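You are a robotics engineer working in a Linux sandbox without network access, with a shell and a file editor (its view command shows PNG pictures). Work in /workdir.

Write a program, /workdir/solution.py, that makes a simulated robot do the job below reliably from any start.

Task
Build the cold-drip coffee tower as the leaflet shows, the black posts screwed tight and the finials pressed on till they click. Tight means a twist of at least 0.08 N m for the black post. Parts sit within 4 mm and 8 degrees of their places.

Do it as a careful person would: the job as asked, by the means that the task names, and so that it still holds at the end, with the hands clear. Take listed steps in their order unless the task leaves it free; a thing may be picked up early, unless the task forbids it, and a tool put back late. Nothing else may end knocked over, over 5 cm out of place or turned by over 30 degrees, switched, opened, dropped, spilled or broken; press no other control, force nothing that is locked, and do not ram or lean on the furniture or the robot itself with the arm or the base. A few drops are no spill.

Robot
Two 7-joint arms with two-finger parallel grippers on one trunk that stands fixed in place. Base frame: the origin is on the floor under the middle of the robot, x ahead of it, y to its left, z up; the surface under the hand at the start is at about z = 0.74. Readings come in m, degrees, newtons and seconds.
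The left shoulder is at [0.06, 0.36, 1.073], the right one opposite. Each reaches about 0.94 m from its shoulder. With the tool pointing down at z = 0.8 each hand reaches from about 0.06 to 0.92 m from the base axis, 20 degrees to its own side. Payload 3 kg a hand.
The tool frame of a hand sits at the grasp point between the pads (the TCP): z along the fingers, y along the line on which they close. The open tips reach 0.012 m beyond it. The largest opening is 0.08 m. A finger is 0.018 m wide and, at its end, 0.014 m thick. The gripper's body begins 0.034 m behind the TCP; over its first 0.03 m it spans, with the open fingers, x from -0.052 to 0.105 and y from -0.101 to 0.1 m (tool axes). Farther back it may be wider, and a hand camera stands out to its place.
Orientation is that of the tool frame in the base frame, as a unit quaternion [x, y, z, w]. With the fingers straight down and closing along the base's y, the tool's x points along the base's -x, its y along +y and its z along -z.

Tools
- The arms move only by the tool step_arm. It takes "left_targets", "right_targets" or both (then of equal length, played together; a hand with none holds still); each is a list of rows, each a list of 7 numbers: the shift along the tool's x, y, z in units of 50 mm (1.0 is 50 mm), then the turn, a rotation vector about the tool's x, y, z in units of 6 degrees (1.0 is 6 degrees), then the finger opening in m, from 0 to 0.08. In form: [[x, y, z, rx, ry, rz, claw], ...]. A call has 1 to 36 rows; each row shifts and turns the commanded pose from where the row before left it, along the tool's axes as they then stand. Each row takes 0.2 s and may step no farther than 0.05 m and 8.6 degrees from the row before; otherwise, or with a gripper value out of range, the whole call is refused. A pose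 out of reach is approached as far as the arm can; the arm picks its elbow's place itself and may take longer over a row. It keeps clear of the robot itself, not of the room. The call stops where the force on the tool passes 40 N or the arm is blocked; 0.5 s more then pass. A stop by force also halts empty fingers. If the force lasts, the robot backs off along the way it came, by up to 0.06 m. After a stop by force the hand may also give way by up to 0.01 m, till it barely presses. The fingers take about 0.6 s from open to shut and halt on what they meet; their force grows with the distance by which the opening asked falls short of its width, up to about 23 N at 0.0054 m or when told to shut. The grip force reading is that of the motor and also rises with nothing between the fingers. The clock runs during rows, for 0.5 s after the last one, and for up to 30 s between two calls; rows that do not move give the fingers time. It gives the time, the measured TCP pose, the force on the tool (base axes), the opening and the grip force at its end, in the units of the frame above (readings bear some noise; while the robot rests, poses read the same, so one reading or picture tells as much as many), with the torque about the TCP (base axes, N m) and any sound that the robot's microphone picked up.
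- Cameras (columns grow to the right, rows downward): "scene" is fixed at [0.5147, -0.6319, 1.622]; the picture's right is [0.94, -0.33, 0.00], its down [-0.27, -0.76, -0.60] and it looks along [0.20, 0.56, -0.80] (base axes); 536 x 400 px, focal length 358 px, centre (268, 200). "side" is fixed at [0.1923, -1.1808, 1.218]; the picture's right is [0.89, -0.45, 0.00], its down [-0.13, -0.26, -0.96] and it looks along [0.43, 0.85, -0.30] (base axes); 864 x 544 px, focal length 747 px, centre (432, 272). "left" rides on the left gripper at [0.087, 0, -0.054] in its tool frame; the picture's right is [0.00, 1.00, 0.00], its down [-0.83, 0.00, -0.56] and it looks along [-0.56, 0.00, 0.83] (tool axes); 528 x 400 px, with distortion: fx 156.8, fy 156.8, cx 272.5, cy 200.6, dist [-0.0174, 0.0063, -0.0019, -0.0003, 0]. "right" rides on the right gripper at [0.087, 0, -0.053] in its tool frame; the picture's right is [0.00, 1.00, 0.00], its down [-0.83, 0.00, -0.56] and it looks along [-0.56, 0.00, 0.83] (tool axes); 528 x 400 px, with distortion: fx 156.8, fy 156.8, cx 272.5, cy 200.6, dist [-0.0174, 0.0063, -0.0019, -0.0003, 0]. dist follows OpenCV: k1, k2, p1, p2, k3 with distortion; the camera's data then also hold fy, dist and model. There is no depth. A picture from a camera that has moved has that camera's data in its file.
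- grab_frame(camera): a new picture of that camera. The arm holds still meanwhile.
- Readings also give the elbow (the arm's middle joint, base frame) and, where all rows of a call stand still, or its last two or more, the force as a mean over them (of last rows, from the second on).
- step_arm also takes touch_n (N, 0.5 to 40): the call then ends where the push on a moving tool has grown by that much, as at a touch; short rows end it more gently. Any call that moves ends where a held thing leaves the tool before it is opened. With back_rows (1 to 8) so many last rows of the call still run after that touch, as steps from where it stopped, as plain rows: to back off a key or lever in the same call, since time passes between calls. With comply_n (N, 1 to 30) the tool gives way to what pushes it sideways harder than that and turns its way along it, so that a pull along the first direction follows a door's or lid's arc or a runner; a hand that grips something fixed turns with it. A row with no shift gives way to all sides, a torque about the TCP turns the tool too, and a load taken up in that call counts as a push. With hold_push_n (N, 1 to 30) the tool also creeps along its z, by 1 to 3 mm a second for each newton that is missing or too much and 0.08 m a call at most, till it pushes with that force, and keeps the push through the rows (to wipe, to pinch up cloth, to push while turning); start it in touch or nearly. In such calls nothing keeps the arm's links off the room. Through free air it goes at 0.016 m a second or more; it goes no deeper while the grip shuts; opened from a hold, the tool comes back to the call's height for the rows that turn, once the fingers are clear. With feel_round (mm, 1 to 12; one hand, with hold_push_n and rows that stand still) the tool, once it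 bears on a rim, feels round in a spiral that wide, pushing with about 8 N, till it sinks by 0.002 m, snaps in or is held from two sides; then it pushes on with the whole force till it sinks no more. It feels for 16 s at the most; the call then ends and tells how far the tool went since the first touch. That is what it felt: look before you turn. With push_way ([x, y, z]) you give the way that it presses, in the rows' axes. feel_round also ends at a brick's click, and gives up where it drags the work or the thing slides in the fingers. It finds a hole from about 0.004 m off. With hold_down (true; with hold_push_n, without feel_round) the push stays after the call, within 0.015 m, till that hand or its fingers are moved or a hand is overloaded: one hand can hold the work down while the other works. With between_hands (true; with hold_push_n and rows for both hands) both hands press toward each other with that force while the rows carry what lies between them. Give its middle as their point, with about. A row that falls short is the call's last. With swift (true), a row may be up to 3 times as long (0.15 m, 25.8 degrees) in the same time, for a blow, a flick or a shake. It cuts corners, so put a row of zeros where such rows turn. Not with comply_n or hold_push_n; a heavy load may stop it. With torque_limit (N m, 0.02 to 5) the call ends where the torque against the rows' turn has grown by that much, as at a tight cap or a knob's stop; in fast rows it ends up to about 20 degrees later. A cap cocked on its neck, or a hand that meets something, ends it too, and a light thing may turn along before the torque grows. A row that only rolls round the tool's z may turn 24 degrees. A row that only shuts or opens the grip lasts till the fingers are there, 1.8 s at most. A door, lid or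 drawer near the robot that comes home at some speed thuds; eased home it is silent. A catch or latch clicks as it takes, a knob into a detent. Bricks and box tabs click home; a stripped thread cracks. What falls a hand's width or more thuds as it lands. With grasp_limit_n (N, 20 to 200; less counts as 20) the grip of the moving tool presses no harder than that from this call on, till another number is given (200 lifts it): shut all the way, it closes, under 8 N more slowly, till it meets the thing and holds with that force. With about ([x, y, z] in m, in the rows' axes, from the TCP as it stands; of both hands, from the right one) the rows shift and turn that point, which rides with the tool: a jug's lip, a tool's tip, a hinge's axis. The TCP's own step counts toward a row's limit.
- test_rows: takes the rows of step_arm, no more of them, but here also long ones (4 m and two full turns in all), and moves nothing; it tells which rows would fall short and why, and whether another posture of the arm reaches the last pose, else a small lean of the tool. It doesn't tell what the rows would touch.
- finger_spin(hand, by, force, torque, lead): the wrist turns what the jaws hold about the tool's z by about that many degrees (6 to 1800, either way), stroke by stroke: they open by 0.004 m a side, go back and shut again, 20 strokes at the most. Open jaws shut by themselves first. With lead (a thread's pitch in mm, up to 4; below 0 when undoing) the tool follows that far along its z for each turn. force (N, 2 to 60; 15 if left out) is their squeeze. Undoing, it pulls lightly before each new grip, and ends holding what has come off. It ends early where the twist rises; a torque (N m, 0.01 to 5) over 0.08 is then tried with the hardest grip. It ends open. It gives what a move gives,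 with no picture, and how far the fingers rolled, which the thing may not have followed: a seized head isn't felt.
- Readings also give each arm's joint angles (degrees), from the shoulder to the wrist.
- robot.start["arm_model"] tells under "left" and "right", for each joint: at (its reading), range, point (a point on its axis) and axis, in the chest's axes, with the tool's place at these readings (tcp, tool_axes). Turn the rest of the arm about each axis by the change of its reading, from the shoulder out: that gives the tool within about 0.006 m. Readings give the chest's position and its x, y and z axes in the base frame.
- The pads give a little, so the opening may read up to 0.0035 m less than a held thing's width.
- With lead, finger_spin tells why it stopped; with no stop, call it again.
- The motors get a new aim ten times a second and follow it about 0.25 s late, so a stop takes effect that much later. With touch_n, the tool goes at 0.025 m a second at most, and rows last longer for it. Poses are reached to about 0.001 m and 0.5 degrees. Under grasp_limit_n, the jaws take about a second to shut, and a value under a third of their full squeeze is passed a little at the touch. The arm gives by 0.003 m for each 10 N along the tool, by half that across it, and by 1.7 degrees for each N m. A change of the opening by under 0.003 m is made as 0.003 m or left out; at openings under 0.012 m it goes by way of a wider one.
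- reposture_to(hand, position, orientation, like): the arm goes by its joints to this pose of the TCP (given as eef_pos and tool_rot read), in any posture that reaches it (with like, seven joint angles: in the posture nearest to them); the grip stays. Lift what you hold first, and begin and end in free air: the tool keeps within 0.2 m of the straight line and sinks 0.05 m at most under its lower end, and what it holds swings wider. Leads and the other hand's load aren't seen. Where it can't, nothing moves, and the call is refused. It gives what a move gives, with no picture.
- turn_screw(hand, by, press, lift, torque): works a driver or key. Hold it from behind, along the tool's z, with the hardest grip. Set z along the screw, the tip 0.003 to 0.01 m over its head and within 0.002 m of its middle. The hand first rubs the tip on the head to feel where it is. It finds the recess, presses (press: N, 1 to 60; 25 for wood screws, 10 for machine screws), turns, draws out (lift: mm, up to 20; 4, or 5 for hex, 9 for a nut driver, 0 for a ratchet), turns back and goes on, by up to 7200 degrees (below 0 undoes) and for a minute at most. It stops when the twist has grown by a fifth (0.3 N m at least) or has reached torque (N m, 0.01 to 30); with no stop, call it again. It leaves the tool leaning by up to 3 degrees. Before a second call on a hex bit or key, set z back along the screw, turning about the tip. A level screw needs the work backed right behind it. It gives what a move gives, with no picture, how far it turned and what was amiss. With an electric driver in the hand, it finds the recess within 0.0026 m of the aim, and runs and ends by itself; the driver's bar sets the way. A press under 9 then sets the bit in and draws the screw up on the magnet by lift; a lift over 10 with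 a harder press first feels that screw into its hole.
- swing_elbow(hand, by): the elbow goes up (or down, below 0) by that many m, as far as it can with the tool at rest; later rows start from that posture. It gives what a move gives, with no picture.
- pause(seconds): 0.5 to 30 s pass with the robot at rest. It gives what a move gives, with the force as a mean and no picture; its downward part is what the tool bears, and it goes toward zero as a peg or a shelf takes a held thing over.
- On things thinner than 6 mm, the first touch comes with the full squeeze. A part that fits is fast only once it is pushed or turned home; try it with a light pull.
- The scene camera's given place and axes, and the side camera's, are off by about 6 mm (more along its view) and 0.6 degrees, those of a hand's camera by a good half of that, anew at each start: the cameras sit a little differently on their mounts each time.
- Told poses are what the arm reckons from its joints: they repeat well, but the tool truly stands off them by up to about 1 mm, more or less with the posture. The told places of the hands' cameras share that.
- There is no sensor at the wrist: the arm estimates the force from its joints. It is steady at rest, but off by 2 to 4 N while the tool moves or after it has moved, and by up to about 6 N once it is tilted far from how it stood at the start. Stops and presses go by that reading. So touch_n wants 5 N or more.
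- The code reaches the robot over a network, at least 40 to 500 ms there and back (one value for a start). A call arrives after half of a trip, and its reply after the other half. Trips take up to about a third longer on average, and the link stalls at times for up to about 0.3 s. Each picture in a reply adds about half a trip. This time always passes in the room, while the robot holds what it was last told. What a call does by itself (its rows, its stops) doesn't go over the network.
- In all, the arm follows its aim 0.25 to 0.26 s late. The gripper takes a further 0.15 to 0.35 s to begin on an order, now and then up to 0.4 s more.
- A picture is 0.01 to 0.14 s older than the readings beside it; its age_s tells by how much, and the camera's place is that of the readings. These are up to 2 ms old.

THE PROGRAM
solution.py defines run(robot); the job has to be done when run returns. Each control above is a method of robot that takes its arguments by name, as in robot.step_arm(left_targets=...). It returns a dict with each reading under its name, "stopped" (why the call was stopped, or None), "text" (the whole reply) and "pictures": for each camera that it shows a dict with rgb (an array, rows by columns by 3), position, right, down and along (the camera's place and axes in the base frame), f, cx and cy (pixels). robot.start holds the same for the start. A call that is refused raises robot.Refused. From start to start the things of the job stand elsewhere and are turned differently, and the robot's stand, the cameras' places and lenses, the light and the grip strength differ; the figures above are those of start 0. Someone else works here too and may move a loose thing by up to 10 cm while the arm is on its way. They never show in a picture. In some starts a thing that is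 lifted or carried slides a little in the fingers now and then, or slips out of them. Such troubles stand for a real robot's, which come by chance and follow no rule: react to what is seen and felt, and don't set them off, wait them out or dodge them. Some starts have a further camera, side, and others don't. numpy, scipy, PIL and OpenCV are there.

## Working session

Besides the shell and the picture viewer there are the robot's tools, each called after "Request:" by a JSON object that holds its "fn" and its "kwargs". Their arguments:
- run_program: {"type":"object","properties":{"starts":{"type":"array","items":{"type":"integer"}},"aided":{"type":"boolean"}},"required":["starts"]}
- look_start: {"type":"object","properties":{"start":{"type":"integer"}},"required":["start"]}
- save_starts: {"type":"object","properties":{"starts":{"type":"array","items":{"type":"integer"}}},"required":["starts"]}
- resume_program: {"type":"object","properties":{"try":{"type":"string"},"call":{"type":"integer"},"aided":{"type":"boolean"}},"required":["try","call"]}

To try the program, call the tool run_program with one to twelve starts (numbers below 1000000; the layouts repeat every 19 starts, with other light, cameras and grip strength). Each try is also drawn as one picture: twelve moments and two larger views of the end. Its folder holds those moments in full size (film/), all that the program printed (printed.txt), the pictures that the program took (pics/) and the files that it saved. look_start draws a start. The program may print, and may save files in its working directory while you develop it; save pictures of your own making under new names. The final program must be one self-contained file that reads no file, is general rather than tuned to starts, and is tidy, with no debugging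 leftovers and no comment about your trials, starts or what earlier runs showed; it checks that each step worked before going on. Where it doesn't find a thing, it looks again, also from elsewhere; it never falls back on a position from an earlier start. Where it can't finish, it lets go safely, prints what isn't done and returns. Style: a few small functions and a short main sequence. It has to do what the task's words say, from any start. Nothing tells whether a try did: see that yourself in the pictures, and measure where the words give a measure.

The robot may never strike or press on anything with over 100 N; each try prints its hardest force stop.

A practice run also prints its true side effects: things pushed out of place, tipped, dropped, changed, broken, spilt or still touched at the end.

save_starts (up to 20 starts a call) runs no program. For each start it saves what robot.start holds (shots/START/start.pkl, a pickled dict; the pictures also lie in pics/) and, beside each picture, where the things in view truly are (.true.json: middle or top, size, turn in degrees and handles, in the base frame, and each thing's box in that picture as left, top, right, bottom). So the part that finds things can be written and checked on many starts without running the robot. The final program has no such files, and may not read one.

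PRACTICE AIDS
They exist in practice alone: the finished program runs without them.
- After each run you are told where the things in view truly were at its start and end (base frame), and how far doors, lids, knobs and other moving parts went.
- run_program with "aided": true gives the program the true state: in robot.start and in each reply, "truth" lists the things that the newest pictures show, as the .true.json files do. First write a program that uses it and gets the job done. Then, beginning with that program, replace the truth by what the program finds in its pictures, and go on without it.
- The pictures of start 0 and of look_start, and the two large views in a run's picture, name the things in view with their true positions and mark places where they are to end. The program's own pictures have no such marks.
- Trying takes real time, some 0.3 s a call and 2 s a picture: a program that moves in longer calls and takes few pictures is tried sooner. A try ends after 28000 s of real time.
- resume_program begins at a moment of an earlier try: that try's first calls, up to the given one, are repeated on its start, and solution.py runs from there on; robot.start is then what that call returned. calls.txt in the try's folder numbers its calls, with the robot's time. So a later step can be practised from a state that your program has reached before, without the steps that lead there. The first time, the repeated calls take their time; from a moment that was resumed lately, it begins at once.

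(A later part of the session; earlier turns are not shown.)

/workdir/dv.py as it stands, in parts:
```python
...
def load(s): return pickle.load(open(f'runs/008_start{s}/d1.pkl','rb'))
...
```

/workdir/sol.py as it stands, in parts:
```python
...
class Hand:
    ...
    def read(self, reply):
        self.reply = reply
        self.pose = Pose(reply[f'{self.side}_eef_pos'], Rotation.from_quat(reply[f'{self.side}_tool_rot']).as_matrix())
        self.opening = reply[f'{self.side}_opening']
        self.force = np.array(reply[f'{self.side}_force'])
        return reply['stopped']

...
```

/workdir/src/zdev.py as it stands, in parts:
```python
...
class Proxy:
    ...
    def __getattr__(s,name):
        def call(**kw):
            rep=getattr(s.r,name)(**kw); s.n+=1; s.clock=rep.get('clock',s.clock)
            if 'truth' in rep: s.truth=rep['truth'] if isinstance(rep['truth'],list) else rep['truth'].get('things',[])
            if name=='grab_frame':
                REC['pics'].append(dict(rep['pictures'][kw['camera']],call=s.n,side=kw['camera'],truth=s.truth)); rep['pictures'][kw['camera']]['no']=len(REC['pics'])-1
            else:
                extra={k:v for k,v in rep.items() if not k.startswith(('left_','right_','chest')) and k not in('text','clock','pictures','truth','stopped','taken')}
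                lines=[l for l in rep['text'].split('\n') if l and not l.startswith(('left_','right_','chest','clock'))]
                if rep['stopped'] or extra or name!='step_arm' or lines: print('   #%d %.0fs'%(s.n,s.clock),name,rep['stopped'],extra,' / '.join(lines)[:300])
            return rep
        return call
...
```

```bash
cd /workdir && cut -c1-200 runs/009_start15/log.txt
```

```text
   #1 3s step_arm None {"left joints allow a turn about the tool's z of": [260.0, -190.0]} left joints allow a turn about the tool's z of: [260.0, -190.0]
   #2 5s step_arm None {"right joints allow a turn about the tool's z of": [130.0, -190.0]} right joints allow a turn about the tool's z of: [130.0, -190.0]
   #4 8s step_arm None {"right joints allow a turn about the tool's z of": [200.0, -150.0]} right joints allow a turn about the tool's z of: [200.0, -150.0]
   #6 11s step_arm None {"right joints allow a turn about the tool's z of": [240.0, -110.0]} right joints allow a turn about the tool's z of: [240.0, -110.0]
   #8 15s step_arm None {"right joints allow a turn about the tool's z of": [110.0, -210.0]} right joints allow a turn about the tool's z of: [110.0, -210.0]
   #10 18s step_arm None {"right joints allow a turn about the tool's z of": [80.0, -240.0]} right joints allow a turn about the tool's z of: [80.0, -240.0]
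   #12 22s step_arm None {"right joints allow a turn about the tool's z of": [220.0, -130.0]} right joints allow a turn about the tool's z of: [220.0, -130.0]
   #14 28s step_arm None {"right joints allow a turn about the tool's z of": [40.0, -320.0]} right joints allow a turn about the tool's z of: [40.0, -320.0]
   #16 29s step_arm None {"right joints allow a turn about the tool's z of": [50.0, -320.0]} right joints allow a turn about the tool's z of: [50.0, -320.0]
   #18 32s step_arm None {"right joints allow a turn about the tool's z of": [130.0, -240.0]} right joints allow a turn about the tool's z of: [130.0, -240.0]
   #20 36s step_arm None {"right joints allow a turn about the tool's z of": [210.0, -160.0]} right joints allow a turn about the tool's z of: [210.0, -160.0]
   #22 39s step_arm None {"right joints allow a turn about the tool's z of": [290.0, -80.0]} right joints allow a turn about the tool's z of: [290.0, -80.0]
   #24 46s step_arm None {"right joints allow a turn about the tool's z of": [190.0, -260.0]} right joints allow a turn about the tool's z of: [190.0, -260.0]
   #25 47s step_arm None {"right joints allow a turn about the tool's z of": [190.0, -260.0]} right joints allow a turn about the tool's z of: [190.0, -260.0]
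   #26 49s step_arm None {"left joints allow a turn about the tool's z of": [210.0, -120.0]} left joints allow a turn about the tool's z of: [210.0, -120.0]
   #28 53s step_arm None {"left joints allow a turn about the tool's z of": [120.0, -230.0]} left joints allow a turn about the tool's z of: [120.0, -230.0]
   #30 55s step_arm None {"left joints allow a turn about the tool's z of": [110.0, -240.0]} left joints allow a turn about the tool's z of: [110.0, -240.0]
   #32 60s step_arm None {"left joints allow a turn about the tool's z of": [230.0, -90.0]} left joints allow a turn about the tool's z of: [230.0, -90.0]
   #34 63s step_arm None {"left joints allow a turn about the tool's z of": [300.0, -60.0]} left joints allow a turn about the tool's z of: [300.0, -60.0]
   #36 64s step_arm None {"left joints allow a turn about the tool's z of": [300.0, -60.0]} left joints allow a turn about the tool's z of: [300.0, -60.0]
   #38 67s step_arm None {"left joints allow a turn about the tool's z of": [220.0, -140.0]} left joints allow a turn about the tool's z of: [220.0, -140.0]
   #40 70s step_arm None {"left joints allow a turn about the tool's z of": [140.0, -220.0]} left joints allow a turn about the tool's z of: [140.0, -220.0]
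   #42 74s step_arm None {"left joints allow a turn about the tool's z of": [60.0, -300.0]} left joints allow a turn about the tool's z of: [60.0, -300.0]
#43 74s survey  [ 390. -718.  -96.] [(array([ 0. , -0.7,  4.5]), array([-0.4,  0.2,  0.1])), (array([-0.4, -0. ,  1. ]), array([-0. ,  0.2,  0.1]))]
      base [ 601.2 -104.9  740. ] 93 err [-0.8  2.1  0. ] tilt 0 yaw -0.0
      shelf [733.5 109.2 740. ] 106 err [ 0.4 -0.3  0. ] tilt 0 yaw -0.2
      shelf [533.   85.6 740. ] 5 err [-1.1  3.7  0. ] tilt 0 yaw -0.3
      brass post [743.9 300.9 752. ] 0 err [ 0.9 -0.1  0. ] tilt 0
      brass post [685.4 288.6 752. ] 0 err [ 1.4 -0.4  0. ] tilt 0
      brass post [626.3 277.1 752. ] 0 err [0.3 0.1 0. ] tilt 0
      black post [674.6 340.  752. ] 0 err [ 0.6 -0.   0. ] tilt 0
      black post [615.8 327.8 752. ] 0 err [ 0.8 -0.2  0. ] tilt 0
      black post [733.4 352.2 752. ] 0 
      needle [ 559. -306.  752.] 0 err [-2.  1.  0.] tilt 1
      lid [ 450.7 -149.9  740. ] 0 err [-2.3  2.1  0. ] tilt 0
      finial [ 472.  -212.8  740. ] 0 err [-2.   2.2  0. ] tilt 0
      finial [ 505.  -500.4  740. ] 0 
      finial [ 497.7 -345.5  740. ] 0 
      flask [ 647.9 -552.5  740. ] 0 err [-2.1  1.5  0. ] tilt 0
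      carafe [ 710.6 -371.3  740. ] 0 err [-1.4  2.7  0. ] tilt 0
      cup [ 523.7 -433.7  740. ] 0 err [-1.3  2.3  0. ] tilt 0
      sprinkler [ 782.7 -168.5  740. ] 0 err [-1.3  1.5  0. ] tilt 0
      filter [ 433.3 -379.1  740. ] 0 err [-2.7  1.9  0. ] tilt 0
===== #43 74s plan black post cost 0.30 take [615.8 327.8 854. ] yaw -130 put yaw -77 pitch 0
   #44 85s step_arm None {"left joints allow a turn about the tool's z of": [90.0, -250.0]} left joints allow a turn about the tool's z of: [90.0, -250.0]
#45 85s take black post pic 20 sup 0.93 moved [0.2 0.2 0. ] [0. 0. 0.] err [1. 0. 0.] tilt 0
   #46 86s step_arm None {"left joints allow a turn about the tool's z of": [90.0, -280.0]} left joints allow a turn about the tool's z of: [90.0, -280.0]
   #47 89s step_arm None {"left joints allow a turn about the tool's z of": [120.0, -280.0]} left joints allow a turn about the tool's z of: [120.0, -280.0]
   #48 90s step_arm None {"left joints allow a turn about the tool's z of": [120.0, -280.0]} left joints allow a turn about the tool's z of: [120.0, -280.0]
   #49 92s step_arm None {"left joints allow a turn about the tool's z of": [120.0, -280.0]} left joints allow a turn about the tool's z of: [120.0, -280.0]
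   #50 96s step_arm None {"left joints allow a turn about the tool's z of": [200.0, -180.0]} left joints allow a turn about the tool's z of: [200.0, -180.0]
#51 96s held black post pic 21 sup 0.85 moved [ 0.1  1.3 -0. ] [-0.3 -0.1 -0. ] err [ 0.9 -0.6 -1. ] tilt 0
#51 96s tower base pic 21 sup 0.72 moved [-2.  -1.8  0. ] [0.  0.  0.4] err [1.1 0.2 0. ] tilt 0 yaw 0.4
   #52 97s step_arm None {"left joints allow a turn about the tool's z of": [200.0, -190.0]} left joints allow a turn about the tool's z of: [200.0, -190.0]
#52 97s above black post f [ 0.7  0.5 -0.5] open 15.1 off 
   #53 99s step_arm stopped in row 8 (left hand): the force on the tool changed by as much as was asked; the commanded pose now lies on the row's line, as far along as the tool got {"left joints allow
#53 99s down black post f [0.2 1.4 0.4] open 15.1 off [0.3 0.2 3.6]
   #54 161s finger_spin None {'fingers rolled': 1080.0, 'strokes': 7} fingers rolled: 1080.0 / strokes: 7
   #55 197s finger_spin the twist at the wrist rose to the torque asked for {'fingers rolled': 324.0, 'strokes': 4} fingers rolled: 324.0 / strokes: 4 / stopped: the twist at the wrist rose to the tor
#55 197s spun black post f [ 1.   0.5 -1.6] open 25.6 off [-1.6  1.9 -2.2]
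   #56 198s step_arm None {"left joints allow a turn about the tool's z of": [60.0, -320.0]} left joints allow a turn about the tool's z of: [60.0, -320.0]
   #57 199s step_arm None {"left joints allow a turn about the tool's z of": [60.0, -320.0]} left joints allow a turn about the tool's z of: [60.0, -320.0]
   #58 200s step_arm None {"left joints allow a turn about the tool's z of": [60.0, -320.0]} left joints allow a turn about the tool's z of: [60.0, -320.0]
#59 200s after base pic 22 sup 0.84 moved [3.5 1.  0. ] [0.  0.  1.2] err [-0.2  0.6  0. ] tilt 0 yaw -0.3
===== #59 200s plan black post cost 0.31 take [674.6 340.  854. ] yaw -130 put yaw -85 pitch 0
   #60 204s step_arm None {"left joints allow a turn about the tool's z of": [110.0, -280.0]} left joints allow a turn about the tool's z of: [110.0, -280.0]
#61 204s take black post pic 23 sup 0.92 moved [ 0.3 -0.1  0. ] [0. 0. 0.] err [ 0.9 -0.1  0. ] tilt 0
   #62 206s step_arm None {"left joints allow a turn about the tool's z of": [110.0, -280.0]} left joints allow a turn about the tool's z of: [110.0, -280.0]
   #63 208s step_arm None {"left joints allow a turn about the tool's z of": [110.0, -280.0]} left joints allow a turn about the tool's z of: [110.0, -280.0]
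   #64 209s step_arm None {"left joints allow a turn about the tool's z of": [110.0, -280.0]} left joints allow a turn about the tool's z of: [110.0, -280.0]
   #65 211s step_arm None {"left joints allow a turn about the tool's z of": [110.0, -280.0]} left joints allow a turn about the tool's z of: [110.0, -280.0]
   #66 216s step_arm None {"left joints allow a turn about the tool's z of": [200.0, -170.0]} left joints allow a turn about the tool's z of: [200.0, -170.0]
#67 216s held black post pic 24 sup 0.92 moved [-0.2  1.3 -0.1] [-0.8 -0.7 -0. ] err [-0.5 -0.5 -1.1] tilt 1
#67 216s tower base pic 24 sup 0.74 moved [-1.  -0.2  0. ] [ 0.   0.  -0.3] err [ 0.1 -0.4  0. ] tilt 0 yaw -0.7
   #68 216s step_arm None {"left joints allow a turn about the tool's z of": [200.0, -180.0]} left joints allow a turn about the tool's z of: [200.0, -180.0]
#68 216s above black post f [ 0.3  1.1 -1.1] open 15.1 off 
   #69 219s step_arm stopped in row 9 (left hand): the force on the tool changed by as much as was asked; the commanded pose now lies on the row's line, as far along as the tool got {"left joints allo
#69 219s down black post f [ 0.2  3.4 -0.2] open 15.1 off [-0.5  0.4  3.9]
   #70 281s finger_spin None {'fingers rolled': 1080.0, 'strokes': 7} fingers rolled: 1080.0 / strokes: 7
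   #71 324s finger_spin the twist at the wrist rose to the torque asked for {'fingers rolled': 355.0, 'strokes': 5} fingers rolled: 355.0 / strokes: 5 / stopped: the twist at the wrist rose to the tor
#71 324s spun black post f [ 0.9  1.6 -0.4] open 25.6 off [-0.7 -0.3 -1.6]
   #72 324s step_arm None {"left joints allow a turn about the tool's z of": [200.0, -180.0]} left joints allow a turn about the tool's z of: [200.0, -180.0]
   #73 325s step_arm None {"left joints allow a turn about the tool's z of": [200.0, -160.0]} left joints allow a turn about the tool's z of: [200.0, -160.0]
   #74 327s step_arm None {"left joints allow a turn about the tool's z of": [200.0, -160.0]} left joints allow a turn about the tool's z of: [200.0, -160.0]
#75 327s after base pic 25 sup 0.77 moved [-0.1  0.6  0. ] [0.  0.  0.6] err [0.5 0.4 0. ] tilt 0 yaw -0.1
===== #75 327s plan black post cost 0.25 take [733.4 352.2 854. ] yaw 80 put yaw -25 pitch 0
   #76 332s step_arm None {"left joints allow a turn about the tool's z of": [320.0, -60.0]} left joints allow a turn about the tool's z of: [320.0, -60.0]
#77 332s take black post pic 26 sup 0.74 moved [ 0.1 -0.   0. ] [0. 0. 0.] 
   #78 334s step_arm None {"left joints allow a turn about the tool's z of": [320.0, -60.0]} left joints allow a turn about the tool's z of: [320.0, -60.0]
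   #79 336s step_arm None {"left joints allow a turn about the tool's z of": [320.0, -60.0]} left joints allow a turn about the tool's z of: [320.0, -60.0]
   #80 338s step_arm None {"left joints allow a turn about the tool's z of": [320.0, -60.0]} left joints allow a turn about the tool's z of: [320.0, -60.0]
   #81 339s step_arm None {"left joints allow a turn about the tool's z of": [320.0, -60.0]} left joints allow a turn about the tool's z of: [320.0, -60.0]
   #82 344s step_arm None {"left joints allow a turn about the tool's z of": [230.0, -110.0]} left joints allow a turn about the tool's z of: [230.0, -110.0]
#83 344s held black post pic 27 sup 0.93 moved [0.2 0.4 0. ] [ 0.4 -0.3 -0. ] 
#83 344s tower base pic 27 sup 0.72 moved [-0.   0.1  0. ] [ 0.   0.  -0.4] err [0.4 0.4 0. ] tilt 0 yaw -0.5
   #84 345s step_arm None {"left joints allow a turn about the tool's z of": [240.0, -110.0]} left joints allow a turn about the tool's z of: [240.0, -110.0]
#84 345s above black post f [ 1.1  2.2 -1.5] open 15.1 off 
   #85 347s step_arm stopped in row 8 (left hand): the force on the tool changed by as much as was asked; the commanded pose now lies on the row's line, as far along as the tool got {"left joints allo
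#85 347s down black post f [0.9 1.1 0.5] open 15.1 off [ 0.1 -0.3  4.2]
   #86 410s finger_spin None {'fingers rolled': 1120.0, 'strokes': 7} fingers rolled: 1120.0 / strokes: 7
   #87 446s finger_spin the twist at the wrist rose to the torque asked for {'fingers rolled': 327.0, 'strokes': 4} fingers rolled: 327.0 / strokes: 4 / stopped: the twist at the wrist rose to the tor
#87 446s spun black post f [ 0.5  0.5 -1.6] open 25.6 off [-0.8 -2.3 -1. ]
   #88 446s step_arm None {"left joints allow a turn about the tool's z of": [90.0, -260.0]} left joints allow a turn about the tool's z of: [90.0, -260.0]
   #89 448s step_arm None {"left joints allow a turn about the tool's z of": [90.0, -260.0]} left joints allow a turn about the tool's z of: [90.0, -260.0]
   #90 449s step_arm None {"left joints allow a turn about the tool's z of": [90.0, -260.0]} left joints allow a turn about the tool's z of: [90.0, -260.0]
#91 449s after base pic 28 sup 0.78 moved [-1.7 -0.   0. ] [ 0.   0.  -1.9] err [ 0.5 -0.3  0. ] tilt 0 yaw -0.4
===== #91 449s plan carafe cost 3.56 take [ 710.6 -371.3  830. ] yaw 40 put yaw -267 pitch 10
   #92 455s step_arm None {"left joints allow a turn about the tool's z of": [260.0, -190.0]} left joints allow a turn about the tool's z of: [260.0, -190.0]
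   #93 459s step_arm None {"right joints allow a turn about the tool's z of": [150.0, -200.0]} right joints allow a turn about the tool's z of: [150.0, -200.0]
#94 459s take carafe pic 29 sup 0.67 moved [ 0.7 -0.3  0. ] [0. 0. 0.] err [-0.7  2.4  0. ] tilt 0
   #95 461s step_arm None {"right joints allow a turn about the tool's z of": [180.0, -200.0]} right joints allow a turn about the tool's z of: [180.0, -200.0]
   #96 463s step_arm None {"right joints allow a turn about the tool's z of": [180.0, -200.0]} right joints allow a turn about the tool's z of: [180.0, -200.0]
   #97 464s step_arm None {"right joints allow a turn about the tool's z of": [180.0, -200.0]} right joints allow a turn about the tool's z of: [180.0, -200.0]
   #98 466s step_arm None {"right joints allow a turn about the tool's z of": [180.0, -200.0]} right joints allow a turn about the tool's z of: [180.0, -200.0]
   #99 470s step_arm None {"right joints allow a turn about the tool's z of": [160.0, -180.0]} right joints allow a turn about the tool's z of: [160.0, -180.0]
   #100 470s step_arm None {"right joints allow a turn about the tool's z of": [160.0, -180.0]} right joints allow a turn about the tool's z of: [160.0, -180.0]
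#101 470s held carafe pic 30 sup 0.66 moved [2.1 1.4 0.9] [ 0.   0.5 -0. ] err [-1.2  1.2  1.3] tilt 1
#101 470s tower base pic 30 sup 0.72 moved [2.6 1.8 0. ] [0.  0.  0.3] err [-1.4  2.2  0. ] tilt 0 yaw -0.1
   #102 472s step_arm None {"right joints allow a turn about the tool's z of": [170.0, -180.0]} right joints allow a turn about the tool's z of: [170.0, -180.0]
< truncated lines 120-293 >
... about the tool's z of: [140.0, -200.0]
#240 691s above finial f [-0.8  2.2 -0.8] open 18.4 off 
   #241 693s step_arm stopped in row 6 (right hand): the force on the tool changed by as much as was asked; the commanded pose now lies on the row's line, as far along as the tool got {"right joints a
#241 693s down finial f [0.9 0.5 0.5] open 18.4 off [0.2 0.  7. ]
   #242 698s step_arm None {"right joints allow a turn about the tool's z of": [150.0, -200.0], 'heard': 'snap'} right joints allow a turn about the tool's z of: [150.0, -200.0] / heard: snap
#242 698s pressed finial f [-0.9  2.  22.3] open 18.4 off [ 1.   2.1 -2.4]
   #243 700s step_arm None {"right joints allow a turn about the tool's z of": [150.0, -200.0]} right joints allow a turn about the tool's z of: [150.0, -200.0]
   #244 701s step_arm None {"right joints allow a turn about the tool's z of": [150.0, -200.0]} right joints allow a turn about the tool's z of: [150.0, -200.0]
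   #245 701s step_arm None {"right joints allow a turn about the tool's z of": [150.0, -200.0]} right joints allow a turn about the tool's z of: [150.0, -200.0]
   #246 703s step_arm None {"right joints allow a turn about the tool's z of": [150.0, -200.0]} right joints allow a turn about the tool's z of: [150.0, -200.0]
#247 703s after base pic 58 sup 0.53 moved [-0.8 -0.   0. ] [0.  0.  0.6] err [-1.8  1.3  0. ] tilt 0 yaw 0.1
===== #247 703s plan finial cost 0.97 take [ 472.  -212.8  756. ] yaw 80 put yaw 53 pitch 0
   #248 706s step_arm None {"right joints allow a turn about the tool's z of": [130.0, -200.0]} right joints allow a turn about the tool's z of: [130.0, -200.0]
#249 706s take finial pic 59 sup 0.87 moved [1.  0.3 0. ] [0. 0. 0.] err [-1.   2.5  0. ] tilt 0
   #250 708s step_arm None {"right joints allow a turn about the tool's z of": [230.0, -200.0]} right joints allow a turn about the tool's z of: [230.0, -200.0]
   #251 710s step_arm None {"right joints allow a turn about the tool's z of": [120.0, -200.0]} right joints allow a turn about the tool's z of: [120.0, -200.0]
   #252 711s step_arm None {"right joints allow a turn about the tool's z of": [120.0, -200.0]} right joints allow a turn about the tool's z of: [120.0, -200.0]
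   #253 712s step_arm None {"right joints allow a turn about the tool's z of": [230.0, -200.0]} right joints allow a turn about the tool's z of: [230.0, -200.0]
   #254 716s step_arm None {"right joints allow a turn about the tool's z of": [140.0, -220.0]} right joints allow a turn about the tool's z of: [140.0, -220.0]
#255 716s held finial pic 60 sup 0.55 moved [-0.3  2.2 -0. ] [ 0. -0. -0.] err [0.5 3.3 0.6] tilt 1
#255 716s tower base pic 60 sup 0.67 moved [-0.1 -0.3  0. ] [ 0.   0.  -0.1] err [-1.5  1.2  0. ] tilt 0 yaw 0.0
   #256 717s step_arm None {"right joints allow a turn about the tool's z of": [140.0, -220.0]} right joints allow a turn about the tool's z of: [140.0, -220.0]
#256 717s above finial f [0.7 3.4 0.2] open 18.4 off 
   #257 720s step_arm stopped in row 9 (right hand): the force on the tool changed by as much as was asked; the commanded pose now lies on the row's line, as far along as the tool got {"right joints a
#257 720s down finial f [-0.5  1.3  1.9] open 18.4 off [ 0.3  1.3 -1. ]
   #258 723s step_arm None {"right joints allow a turn about the tool's z of": [140.0, -220.0], 'heard': 'snap'} right joints allow a turn about the tool's z of: [140.0, -220.0] / heard: snap
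#258 723s pressed finial f [ 0.5  2.6 21.3] open 18.4 off [ 0.7  1.2 -3.3]
   #259 725s step_arm None {"right joints allow a turn about the tool's z of": [140.0, -220.0]} right joints allow a turn about the tool's z of: [140.0, -220.0]
   #260 726s step_arm None {"right joints allow a turn about the tool's z of": [140.0, -220.0]} right joints allow a turn about the tool's z of: [140.0, -220.0]
   #261 726s step_arm None {"right joints allow a turn about the tool's z of": [140.0, -220.0]} right joints allow a turn about the tool's z of: [140.0, -220.0]
   #262 728s step_arm None {"right joints allow a turn about the tool's z of": [140.0, -220.0]} right joints allow a turn about the tool's z of: [140.0, -220.0]
#263 728s after base pic 61 sup 0.66 moved [ 0.2 -0.4  0. ] [0. 0. 0.] err [-1.1  1.4  0. ] tilt 0 yaw 0.1
===== #263 728s plan finial cost 1.50 take [ 497.7 -345.5  756. ] yaw 50 put yaw -227 pitch 0
   #264 732s step_arm None {"right joints allow a turn about the tool's z of": [210.0, -210.0]} right joints allow a turn about the tool's z of: [210.0, -210.0]
#265 732s take finial pic 62 sup 0.86 moved [1.8 0.1 0. ] [0. 0. 0.] 
   #266 733s step_arm None {"right joints allow a turn about the tool's z of": [210.0, -210.0]} right joints allow a turn about the tool's z of: [210.0, -210.0]
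   #267 735s step_arm None {"right joints allow a turn about the tool's z of": [110.0, -210.0]} right joints allow a turn about the tool's z of: [110.0, -210.0]
   #268 736s step_arm None {"right joints allow a turn about the tool's z of": [110.0, -210.0]} right joints allow a turn about the tool's z of: [110.0, -210.0]
   #269 737s step_arm None {"right joints allow a turn about the tool's z of": [210.0, -210.0]} right joints allow a turn about the tool's z of: [210.0, -210.0]
   #270 742s step_arm None {"right joints allow a turn about the tool's z of": [210.0, -130.0]} right joints allow a turn about the tool's z of: [210.0, -130.0]
   #271 743s step_arm None {"right joints allow a turn about the tool's z of": [210.0, -130.0]} right joints allow a turn about the tool's z of: [210.0, -130.0]
#272 743s held finial pic 63 sup 0.70 moved [ 3.6 -1.1  0.1] [-0. -0. -0.] 
#272 743s tower base pic 63 sup 0.67 moved [ 0.9 -0.2  0. ] [0.  0.  0.1] err [-0.9  2.3  0. ] tilt 0 yaw 0.2
   #273 744s step_arm None {"right joints allow a turn about the tool's z of": [220.0, -130.0]} right joints allow a turn about the tool's z of: [220.0, -130.0]
#273 744s above finial f [ 0.5  1.2 -0.2] open 18.7 off 
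   #274 746s step_arm stopped in row 6 (right hand): the force on the tool changed by as much as was asked; the commanded pose now lies on the row's line, as far along as the tool got {"right joints a
#274 746s down finial f [-0.8  2.4  2.1] open 18.7 off [0.2 0.1 7.3]
   #275 751s step_arm None {"right joints allow a turn about the tool's z of": [210.0, -130.0]} right joints allow a turn about the tool's z of: [210.0, -130.0]
#275 751s pressed finial f [-2.1  0.8 24.3] open 18.4 off [ 0.6  1.1 -0.8]
   #276 753s step_arm None {"right joints allow a turn about the tool's z of": [220.0, -130.0]} right joints allow a turn about the tool's z of: [220.0, -130.0]
   #277 754s step_arm None {"right joints allow a turn about the tool's z of": [220.0, -130.0]} right joints allow a turn about the tool's z of: [220.0, -130.0]
   #278 754s step_arm None {"right joints allow a turn about the tool's z of": [220.0, -130.0]} right joints allow a turn about the tool's z of: [220.0, -130.0]
   #279 756s step_arm None {"right joints allow a turn about the tool's z of": [220.0, -130.0]} right joints allow a turn about the tool's z of: [220.0, -130.0]
#280 756s after base pic 64 sup 0.70 moved [ 0.3 -0.2  0. ] [0.  0.  0.2] err [-0.7  2.6  0. ] tilt 0 yaw 0.4
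===== #280 756s plan flask cost 0.01 take [ 647.9 -552.5  833. ] yaw 30 put yaw 73 pitch 0
   #281 761s step_arm None {"right joints allow a turn about the tool's z of": [200.0, -200.0]} right joints allow a turn about the tool's z of: [200.0, -200.0]
#282 761s take flask pic 65 sup 0.83 moved [1.  0.1 0. ] [0. 0. 0.] err [-1.1  1.6  0. ] tilt 0
   #283 762s step_arm None {"right joints allow a turn about the tool's z of": [200.0, -200.0]} right joints allow a turn about the tool's z of: [200.0, -200.0]
   #284 764s step_arm None {"right joints allow a turn about the tool's z of": [200.0, -200.0]} right joints allow a turn about the tool's z of: [200.0, -200.0]
   #285 766s step_arm None {"right joints allow a turn about the tool's z of": [200.0, -200.0]} right joints allow a turn about the tool's z of: [200.0, -200.0]
   #286 767s step_arm None {"right joints allow a turn about the tool's z of": [200.0, -200.0]} right joints allow a turn about the tool's z of: [200.0, -200.0]
   #287 772s step_arm None {"right joints allow a turn about the tool's z of": [150.0, -200.0]} right joints allow a turn about the tool's z of: [150.0, -200.0]
#288 772s held flask pic 66 sup 0.66 moved [0.8 0.9 1. ] [ 0. -0. -0.] err [-1.4  1.6  0.8] tilt 0
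#288 772s tower base pic 66 sup 0.63 moved [-1.3  0.7  0. ] [0.  0.  0.3] err [-1.4  1.3  0. ] tilt 0 yaw 0.8
   #289 773s step_arm None {"right joints allow a turn about the tool's z of": [160.0, -200.0]} right joints allow a turn about the tool's z of: [160.0, -200.0]
#289 773s above flask f [0.9 2.7 0.3] open 51.5 off 
   #290 775s step_arm None {"right joints allow a turn about the tool's z of": [160.0, -200.0]} right joints allow a turn about the tool's z of: [160.0, -200.0]
#290 775s down flask f [-0.2  1.2  0.9] open 51.5 off [ 0.3  0.4 -3.8]
   #291 776s step_arm None {"right joints allow a turn about the tool's z of": [160.0, -200.0]} right joints allow a turn about the tool's z of: [160.0, -200.0]
   #292 777s step_arm None {"right joints allow a turn about the tool's z of": [160.0, -200.0]} right joints allow a turn about the tool's z of: [160.0, -200.0]
   #293 778s step_arm None {"right joints allow a turn about the tool's z of": [160.0, -200.0]} right joints allow a turn about the tool's z of: [160.0, -200.0]
#294 778s after base pic 67 sup 0.45 moved [ 0.5 -0.   0. ] [ 0.   0.  -0.2] err [-1.4  1.8  0. ] tilt 0 yaw 0.6
===== #294 778s plan lid cost 0.55 take [ 450.7 -149.9  759. ] yaw 20 put yaw 74 pitch 0
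   #295 782s step_arm None {"right joints allow a turn about the tool's z of": [160.0, -260.0]} right joints allow a turn about the tool's z of: [160.0, -260.0]
#296 782s take lid pic 68 sup 0.91 moved [ 1.4 -0.7  0. ] [0. 0. 0.] err [-0.9  1.5  0. ] tilt 0
   #297 784s step_arm None {"right joints allow a turn about the tool's z of": [160.0, -270.0]} right joints allow a turn about the tool's z of: [160.0, -270.0]
   #298 785s step_arm None {"right joints allow a turn about the tool's z of": [160.0, -270.0]} right joints allow a turn about the tool's z of: [160.0, -270.0]
   #299 787s step_arm None {"right joints allow a turn about the tool's z of": [160.0, -270.0]} right joints allow a turn about the tool's z of: [160.0, -270.0]
   #300 788s step_arm None {"right joints allow a turn about the tool's z of": [160.0, -260.0]} right joints allow a turn about the tool's z of: [160.0, -260.0]
   #301 792s step_arm None {"right joints allow a turn about the tool's z of": [160.0, -200.0]} right joints allow a turn about the tool's z of: [160.0, -200.0]
#302 792s held lid pic 69 sup 0.94 moved [2.3 1.5 0.3] [ 0.  -0.6  0. ] err [-0.5  2.8  0.7] tilt 0
#302 792s tower base pic 69 sup 0.48 moved [-0.4  0.1  0. ] [0.  0.  0.1] err [-1.5  1.4  0. ] tilt 0 yaw 0.7
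   #303 793s step_arm None {"right joints allow a turn about the tool's z of": [160.0, -200.0]} right joints allow a turn about the tool's z of: [160.0, -200.0]
#303 793s above lid f [0.3 3.2 0.1] open 54.0 off 
   #304 795s step_arm None {"right joints allow a turn about the tool's z of": [160.0, -200.0]} right joints allow a turn about the tool's z of: [160.0, -200.0]
#304 795s down lid f [-0.4  2.5  2.3] open 54.0 off [ 0.3  0.3 -4. ]
   #305 796s step_arm None {"right joints allow a turn about the tool's z of": [160.0, -200.0]} right joints allow a turn about the tool's z of: [160.0, -200.0]
   #306 797s step_arm None {"right joints allow a turn about the tool's z of": [160.0, -200.0]} right joints allow a turn about the tool's z of: [160.0, -200.0]
   #307 798s step_arm None {"right joints allow a turn about the tool's z of": [160.0, -200.0]} right joints allow a turn about the tool's z of: [160.0, -200.0]
#308 798s after base pic 70 sup 0.52 moved [ 0.5 -0.   0. ] [ 0.   0.  -0.2] err [-1.4  1.9  0. ] tilt 0 yaw 0.5
===== #308 798s plan needle cost 11.65 take [ 559. -306.  870.] yaw 50 put yaw 73 pitch 0
   #309 802s step_arm None {"right joints allow a turn about the tool's z of": [150.0, -210.0]} right joints allow a turn about the tool's z of: [150.0, -210.0]
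#310 802s take needle pic 71 sup 0.71 moved [ 0.7 -0.1  0. ] [0. 0. 0.] err [-1.2  0.8  0. ] tilt 1
   #311 804s step_arm None {"right joints allow a turn about the tool's z of": [150.0, -210.0]} right joints allow a turn about the tool's z of: [150.0, -210.0]
   #312 805s step_arm None {"right joints allow a turn about the tool's z of": [150.0, -210.0]} right joints allow a turn about the tool's z of: [150.0, -210.0]
   #313 807s step_arm None {"right joints allow a turn about the tool's z of": [150.0, -210.0]} right joints allow a turn about the tool's z of: [150.0, -210.0]
   #314 808s step_arm None {"right joints allow a turn about the tool's z of": [150.0, -210.0]} right joints allow a turn about the tool's z of: [150.0, -210.0]
   #315 812s step_arm None {"right joints allow a turn about the tool's z of": [160.0, -200.0]} right joints allow a turn about the tool's z of: [160.0, -200.0]
#316 812s held needle pic 72 sup 0.70 moved [0.4 0.9 0.1] [-0.3  1.2  0. ] err [-1.7 -1.8  0.1] tilt 1
#316 812s tower base pic 72 sup 0.65 moved [-0.1  0.2  0. ] [0.  0.  0.2] err [-1.6  1.8  0. ] tilt 0 yaw 0.7
   #317 813s step_arm None {"right joints allow a turn about the tool's z of": [160.0, -200.0]} right joints allow a turn about the tool's z of: [160.0, -200.0]
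#317 813s above needle f [ 0.5  2.6 -1.1] open 17.3 off 
   #318 821s step_arm None {"right joints allow a turn about the tool's z of": [160.0, -200.0]} right joints allow a turn about the tool's z of: [160.0, -200.0]
   #319 824s step_arm stopped in row 12 (right hand): the force on the tool changed by as much as was asked; the commanded pose now lies on the row's line, as far along as the tool got {"right joints 
#319 824s down needle f [-2.1  2.2  3.1] open 17.3 off [ 0.2  0.8 -1.9]
   #320 825s step_arm None {"right joints allow a turn about the tool's z of": [160.0, -200.0]} right joints allow a turn about the tool's z of: [160.0, -200.0]
   #321 826s step_arm None {"right joints allow a turn about the tool's z of": [160.0, -200.0]} right joints allow a turn about the tool's z of: [160.0, -200.0]
   #322 828s step_arm None {"right joints allow a turn about the tool's z of": [160.0, -200.0]} right joints allow a turn about the tool's z of: [160.0, -200.0]
#323 828s after base pic 73 sup 0.54 moved [ 0.5 -0.2  0. ] [ 0.   0.  -0.7] err [-1.4  2.3  0. ] tilt 0 yaw 0.0
   #324 831s step_arm None {"right joints allow a turn about the tool's z of": [110.0, -260.0]} right joints allow a turn about the tool's z of: [110.0, -260.0]
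wall 1654 sim 831 calls 324
```

View /workdir/runs/009_start15/film.png

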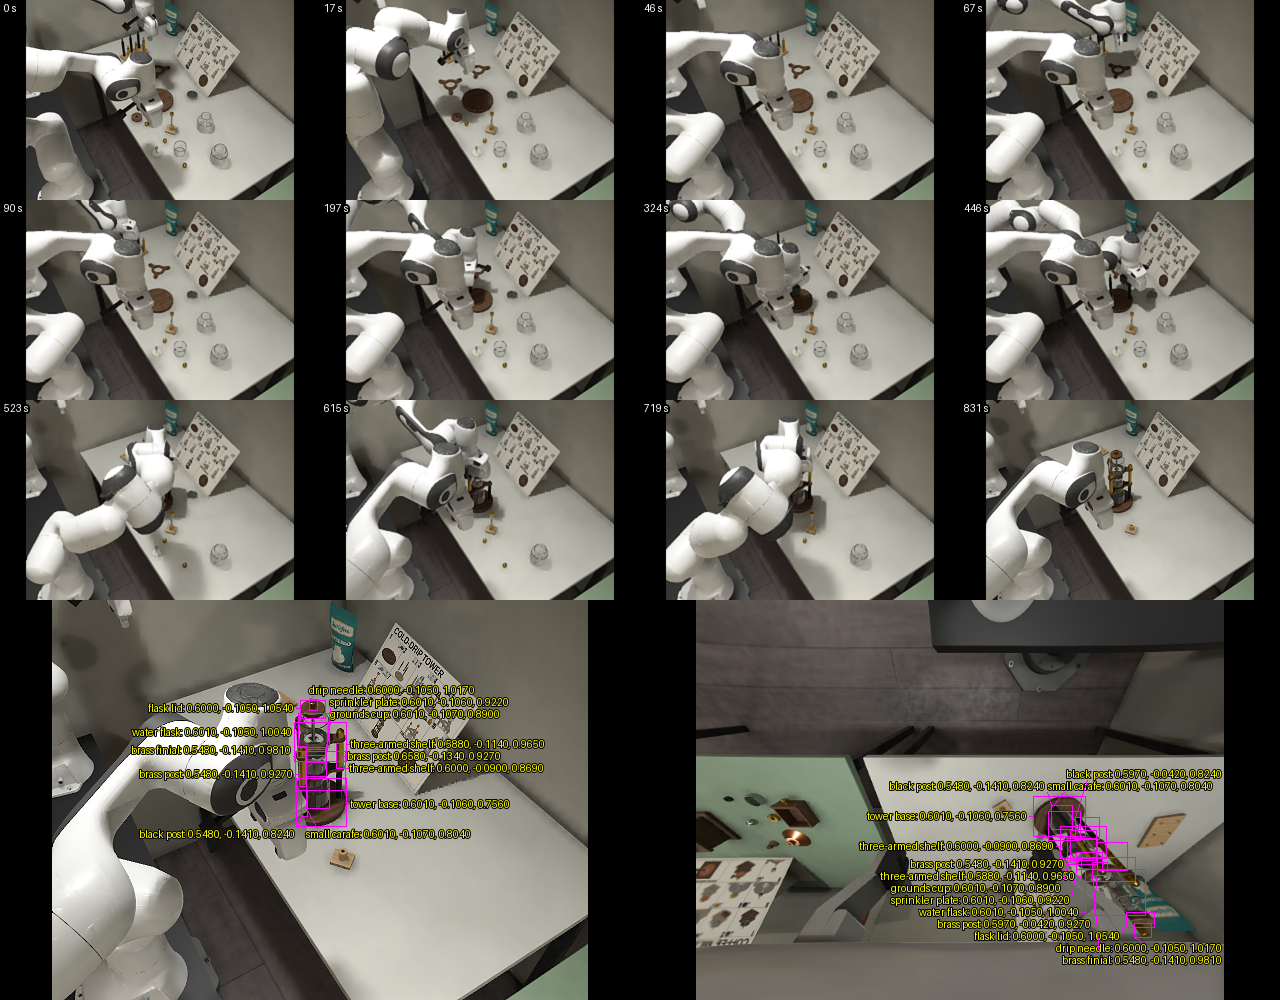

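```bash
cd /workdir
python - <<'E'
s=open('/workdir/src/zdev.py').read()
a=s.index("                extra="); b=s.index("            return rep")
s=s[:a]+'''                extra={k:v for k,v in rep.items() if not k.startswith(('left','right','chest')) and k not in('text','clock','pictures','truth','stopped','taken')}
                why=rep['stopped']
                if why and 'as much as was asked' in why: why=None
                if why or extra: print('   #%d %.0fs'%(s.n,s.clock),name,(why or '')[:150],extra)
'''+s[b:]
open('/workdir/src/zdev.py','w').write(s)
E
grep -v '^   #' runs/009_start15/log.txt | awk '/#102 /{f=1} /#247/{f=0} f' | grep -v 'above\|after' | cut -c1-150;  grep -v '^   #' runs/009_start15/log.txt | sed -n '/#101 470s tower/,/#247/p' | grep -v 'above\|after' | cut -c1-150 | head -90; grep heard runs/009_start15/log.txt | cut -c1-20
python - <<'E'
import pickle
R=pickle.load(open('/workdir/runs/009_start15/rec.pkl','rb'))
for t in R['pics'][-1]['truth']: print(t['name'],t['foot_top_z'],t['tilt'],end='; ')
E
```

```text
#103 473s down carafe f [-1.9  2.2  0.6] open 47.2 off [0.3 0.4 0.8]
===== #107 477s plan shelf cost 0.07 take [500.7  82.9 753.5] yaw -85 put yaw -117 pitch 0
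#110 484s take shelf pic 32 sup 0.81 moved [ 2.  -4.1  0. ] [0.  0.  0.7] err [ 1.2 -0.2  0. ] tilt 0 yaw 0.4
#116 492s held shelf pic 33 sup 0.71 moved [-0.5  0.7  0.3] [ 0.1 -0.3 -0.4] err [ 1.1 -0.7  0.8] tilt 0 yaw -0.2
#116 492s tower base pic 33 sup 0.68 moved [-2.4 -2.4  0. ] [0.  0.  0.7] err [ 1.2 -0.2  0. ] tilt 0 yaw 0.6
#118 497s down shelf f [-0.3  2.8  3.6] open 15.5 off [-0.1 -0.3 -1.6]
===== #123 502s plan cup cost 0.01 take [ 523.7 -433.7  796. ] yaw 40 put yaw 74 pitch 0
#126 509s take cup pic 35 sup 0.80 moved [ 0.5 -0.6  0. ] [0. 0. 0.] err [-0.8  1.7  0. ] tilt 0
#132 519s held cup pic 36 sup 0.88 moved [1.3 1.1 0.2] [-0.  -0.9  0. ] err [-0.8  2.6  1.4] tilt 0
#132 519s tower base pic 36 sup 0.69 moved [0.8 2.3 0. ] [0. 0. 0.] err [-1.3  1.1  0. ] tilt 0 yaw 0.5
#134 523s down cup f [-0.7  0.7  2.9] open 56.9 off [ 0.1  0.5 -1. ]
===== #138 526s plan filter cost 25.35 take [ 433.3 -379.1  791. ] yaw 40 put yaw 74 pitch 0
#140 530s take filter pic 38 sup 0.70 moved [1.5 0.2 0. ] [0. 0. 0.] err [-1.3  2.1  0. ] tilt 0
#146 540s held filter pic 39 sup 0.66 moved [1.8 0.1 0.1] [-0.   0.4 -0. ] err [-1.1  2.8  0.7] tilt 1
#146 540s tower base pic 39 sup 0.60 moved [-0.2  0.3  0. ] [ 0.   0.  -0.4] err [-1.6  1.4  0. ] tilt 0 yaw 0.1
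#148 547s down filter f [-0.4 -1.2  7.4] open 11.9 off [ 0.6 -0.2 -1.8]
===== #153 552s plan sprinkler cost 0.88 take [ 782.7 -168.5  759.5] yaw 10 put yaw 73 pitch 0
#155 556s take sprinkler pic 41 sup 0.73 moved [0.7 0.7 0. ] [0. 0. 0.] err [-0.6  2.2  0. ] tilt 0
#161 566s held sprinkler pic 42 sup 0.67 moved [2.2 1.4 0.6] [-0.  -0.5 -0. ] err [-1.2  2.1  0.6] tilt 1
#161 566s tower base pic 42 sup 0.56 moved [0.2 0.2 0. ] [0.  0.  0.1] err [-1.6  1.4  0. ] tilt 0 yaw 0.5
#163 570s down sprinkler f [-0.4  2.1  1.3] open 55.8 off [ 0.1  1.  -0.8]
===== #167 572s plan brass post cost 0.19 take [743.9 300.9 834. ] yaw -30 put yaw -86 pitch 0
#171 580s take brass post pic 44 sup 0.77 moved [1.  0.1 0. ] [0. 0. 0.] err [2. 0. 0.] tilt 0
#178 592s held brass post pic 45 sup 0.65 moved [-1.7  1.2 -0. ] [-0.2  0.1  0. ] err [ 1.3 -0.  -0.2] tilt 1
#178 592s tower base pic 45 sup 0.74 moved [-1.4 -1.9  0. ] [ 0.  0. -0.] err [0.3 0.1 0. ] tilt 0 yaw 0.5
#180 595s down brass post f [0.3 1.3 2.3] open 15.1 off [ 0.4  0.2 -1.9]
===== #184 598s plan brass post cost 0.23 take [685.4 288.6 834. ] yaw -30 put yaw -147 pitch 0
#186 602s take brass post pic 47 sup 0.80 moved [-0.1  0.6  0. ] [0. 0. 0.] err [1.2 0.2 0. ] tilt 0
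#192 615s held brass post pic 48 sup 0.84 moved [-1.3 -0.2  0.1] [-0.   0.1  0. ] err [ 0.8 -0.3 -0.6] tilt 0
#192 615s tower base pic 48 sup 0.67 moved [-0.8 -0.3  0. ] [ 0.   0.  -0.2] err [ 0.5 -0.6  0. ] tilt 0 yaw 0.2
#194 618s down brass post f [1.4 2.  4.3] open 15.1 off [-0.   0.3 -2. ]
===== #199 624s plan brass post cost 0.15 take [626.3 277.1 834. ] yaw -50 put yaw -27 pitch 0
#201 628s take brass post pic 50 sup 0.89 moved [0.5 0.  0. ] [0. 0. 0.] err [0.8 0.1 0. ] tilt 0
#208 640s held brass post pic 51 sup 0.83 moved [ 0.5  1.  -0.1] [-0.3 -0.1 -0. ] err [ 1.1  0.1 -0.9] tilt 0
#208 640s tower base pic 51 sup 0.68 moved [0.1 0.1 0. ] [0.  0.  0.1] err [ 0.3 -0.2  0. ] tilt 0 yaw 0.3
#210 644s down brass post f [2.8 2.1 3.5] open 14.8 off [ 0.4  0.9 -1.8]
===== #215 649s plan shelf cost 0.08 take [702.1 117.1 753.5] yaw -104 put yaw -117 pitch 0
#217 654s take shelf pic 53 sup 0.79 moved [ 0.  -0.6  0. ] [0.  0.  0.2] err [ 0.9 -0.1  0. ] tilt 0 yaw -0.0
#223 663s held shelf pic 54 sup 0.69 moved [-0.5  0.3  0.1] [ 0.2 -0.4  1.3] err [1.  0.4 0.2] tilt 0 yaw -0.1
#223 663s tower base pic 54 sup 0.73 moved [ 0.9 -0.5  0. ] [ 0.   0.  -0.4] err [0.5 1.  0. ] tilt 0 yaw -0.2
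#225 667s down shelf f [0.3 0.8 3.5] open 15.5 off [ 0.6 -0.8 -2.7]
===== #230 672s plan finial cost 0.69 take [ 505.  -500.4  756. ] yaw 20 put yaw 73 pitch 0
#233 679s take finial pic 56 sup 0.80 moved [ 2.4 -1.2  0. ] [0. 0. 0.] 
#239 690s held finial pic 57 sup 0.64 moved [3.5 1.4 0.1] [ 0. -0.  0.] 
#239 690s tower base pic 57 sup 0.46 moved [1.3 2.7 0. ] [ 0.  0. -0.] err [-1.9  2.1  0. ] tilt 0 yaw -0.5
#241 693s down finial f [0.9 0.5 0.5] open 18.4 off [0.2 0.  7. ]
#242 698s pressed finial f [-0.9  2.  22.3] open 18.4 off [ 1.   2.1 -2.4]
#101 470s tower base pic 30 sup 0.72 moved [2.6 1.8 0. ] [0.  0.  0.3] err [-1.4  2.2  0. ] tilt 0 yaw -0.1
#103 473s down carafe f [-1.9  2.2  0.6] open 47.2 off [0.3 0.4 0.8]
===== #107 477s plan shelf cost 0.07 take [500.7  82.9 753.5] yaw -85 put yaw -117 pitch 0
#110 484s take shelf pic 32 sup 0.81 moved [ 2.  -4.1  0. ] [0.  0.  0.7] err [ 1.2 -0.2  0. ] tilt 0 yaw 0.4
#116 492s held shelf pic 33 sup 0.71 moved [-0.5  0.7  0.3] [ 0.1 -0.3 -0.4] err [ 1.1 -0.7  0.8] tilt 0 yaw -0.2
#116 492s tower base pic 33 sup 0.68 moved [-2.4 -2.4  0. ] [0.  0.  0.7] err [ 1.2 -0.2  0. ] tilt 0 yaw 0.6
#118 497s down shelf f [-0.3  2.8  3.6] open 15.5 off [-0.1 -0.3 -1.6]
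===== #123 502s plan cup cost 0.01 take [ 523.7 -433.7  796. ] yaw 40 put yaw 74 pitch 0
#126 509s take cup pic 35 sup 0.80 moved [ 0.5 -0.6  0. ] [0. 0. 0.] err [-0.8  1.7  0. ] tilt 0
#132 519s held cup pic 36 sup 0.88 moved [1.3 1.1 0.2] [-0.  -0.9  0. ] err [-0.8  2.6  1.4] tilt 0
#132 519s tower base pic 36 sup 0.69 moved [0.8 2.3 0. ] [0. 0. 0.] err [-1.3  1.1  0. ] tilt 0 yaw 0.5
#134 523s down cup f [-0.7  0.7  2.9] open 56.9 off [ 0.1  0.5 -1. ]
===== #138 526s plan filter cost 25.35 take [ 433.3 -379.1  791. ] yaw 40 put yaw 74 pitch 0
#140 530s take filter pic 38 sup 0.70 moved [1.5 0.2 0. ] [0. 0. 0.] err [-1.3  2.1  0. ] tilt 0
#146 540s held filter pic 39 sup 0.66 moved [1.8 0.1 0.1] [-0.   0.4 -0. ] err [-1.1  2.8  0.7] tilt 1
#146 540s tower base pic 39 sup 0.60 moved [-0.2  0.3  0. ] [ 0.   0.  -0.4] err [-1.6  1.4  0. ] tilt 0 yaw 0.1
#148 547s down filter f [-0.4 -1.2  7.4] open 11.9 off [ 0.6 -0.2 -1.8]
===== #153 552s plan sprinkler cost 0.88 take [ 782.7 -168.5  759.5] yaw 10 put yaw 73 pitch 0
#155 556s take sprinkler pic 41 sup 0.73 moved [0.7 0.7 0. ] [0. 0. 0.] err [-0.6  2.2  0. ] tilt 0
#161 566s held sprinkler pic 42 sup 0.67 moved [2.2 1.4 0.6] [-0.  -0.5 -0. ] err [-1.2  2.1  0.6] tilt 1
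#161 566s tower base pic 42 sup 0.56 moved [0.2 0.2 0. ] [0.  0.  0.1] err [-1.6  1.4  0. ] tilt 0 yaw 0.5
#163 570s down sprinkler f [-0.4  2.1  1.3] open 55.8 off [ 0.1  1.  -0.8]
===== #167 572s plan brass post cost 0.19 take [743.9 300.9 834. ] yaw -30 put yaw -86 pitch 0
#171 580s take brass post pic 44 sup 0.77 moved [1.  0.1 0. ] [0. 0. 0.] err [2. 0. 0.] tilt 0
#178 592s held brass post pic 45 sup 0.65 moved [-1.7  1.2 -0. ] [-0.2  0.1  0. ] err [ 1.3 -0.  -0.2] tilt 1
#178 592s tower base pic 45 sup 0.74 moved [-1.4 -1.9  0. ] [ 0.  0. -0.] err [0.3 0.1 0. ] tilt 0 yaw 0.5
#180 595s down brass post f [0.3 1.3 2.3] open 15.1 off [ 0.4  0.2 -1.9]
===== #184 598s plan brass post cost 0.23 take [685.4 288.6 834. ] yaw -30 put yaw -147 pitch 0
#186 602s take brass post pic 47 sup 0.80 moved [-0.1  0.6  0. ] [0. 0. 0.] err [1.2 0.2 0. ] tilt 0
#192 615s held brass post pic 48 sup 0.84 moved [-1.3 -0.2  0.1] [-0.   0.1  0. ] err [ 0.8 -0.3 -0.6] tilt 0
#192 615s tower base pic 48 sup 0.67 moved [-0.8 -0.3  0. ] [ 0.   0.  -0.2] err [ 0.5 -0.6  0. ] tilt 0 yaw 0.2
#194 618s down brass post f [1.4 2.  4.3] open 15.1 off [-0.   0.3 -2. ]
===== #199 624s plan brass post cost 0.15 take [626.3 277.1 834. ] yaw -50 put yaw -27 pitch 0
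#201 628s take brass post pic 50 sup 0.89 moved [0.5 0.  0. ] [0. 0. 0.] err [0.8 0.1 0. ] tilt 0
#208 640s held brass post pic 51 sup 0.83 moved [ 0.5  1.  -0.1] [-0.3 -0.1 -0. ] err [ 1.1  0.1 -0.9] tilt 0
#208 640s tower base pic 51 sup 0.68 moved [0.1 0.1 0. ] [0.  0.  0.1] err [ 0.3 -0.2  0. ] tilt 0 yaw 0.3
#210 644s down brass post f [2.8 2.1 3.5] open 14.8 off [ 0.4  0.9 -1.8]
===== #215 649s plan shelf cost 0.08 take [702.1 117.1 753.5] yaw -104 put yaw -117 pitch 0
#217 654s take shelf pic 53 sup 0.79 moved [ 0.  -0.6  0. ] [0.  0.  0.2] err [ 0.9 -0.1  0. ] tilt 0 yaw -0.0
#223 663s held shelf pic 54 sup 0.69 moved [-0.5  0.3  0.1] [ 0.2 -0.4  1.3] err [1.  0.4 0.2] tilt 0 yaw -0.1
#223 663s tower base pic 54 sup 0.73 moved [ 0.9 -0.5  0. ] [ 0.   0.  -0.4] err [0.5 1.  0. ] tilt 0 yaw -0.2
#225 667s down shelf f [0.3 0.8 3.5] open 15.5 off [ 0.6 -0.8 -2.7]
===== #230 672s plan finial cost 0.69 take [ 505.  -500.4  756. ] yaw 20 put yaw 73 pitch 0
#233 679s take finial pic 56 sup 0.80 moved [ 2.4 -1.2  0. ] [0. 0. 0.] 
#239 690s held finial pic 57 sup 0.64 moved [3.5 1.4 0.1] [ 0. -0.  0.] 
#239 690s tower base pic 57 sup 0.46 moved [1.3 2.7 0. ] [ 0.  0. -0.] err [-1.9  2.1  0. ] tilt 0 yaw -0.5
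#241 693s down finial f [0.9 0.5 0.5] open 18.4 off [0.2 0.  7. ]
#242 698s pressed finial f [-0.9  2.  22.3] open 18.4 off [ 1.   2.1 -2.4]
   #242 698s step_ar
   #258 723s step_ar
tower base [0.74, 0.772] 0; three-armed shelf [0.864, 0.874] 0; three-armed shelf [0.96, 0.97] 0; brass post [0.874, 0.98] 0; brass post [0.874, 0.98] 0; brass post [0.874, 0.98] 0; small carafe [0.76, 0.848] 0; grounds cup [0.86, 0.92] 0; ceramic filter [0.863, 0.912] 0; sprinkler plate [0.914, 0.929] 0; water flask [0.956, 1.052] 0; flask lid [1.046, 1.062] 0; drip needle [0.955, 1.078] 0; black post [0.76, 0.888] 0; brass finial [0.971, 0.992] 0; black post [0.76, 0.888] 0; 
```

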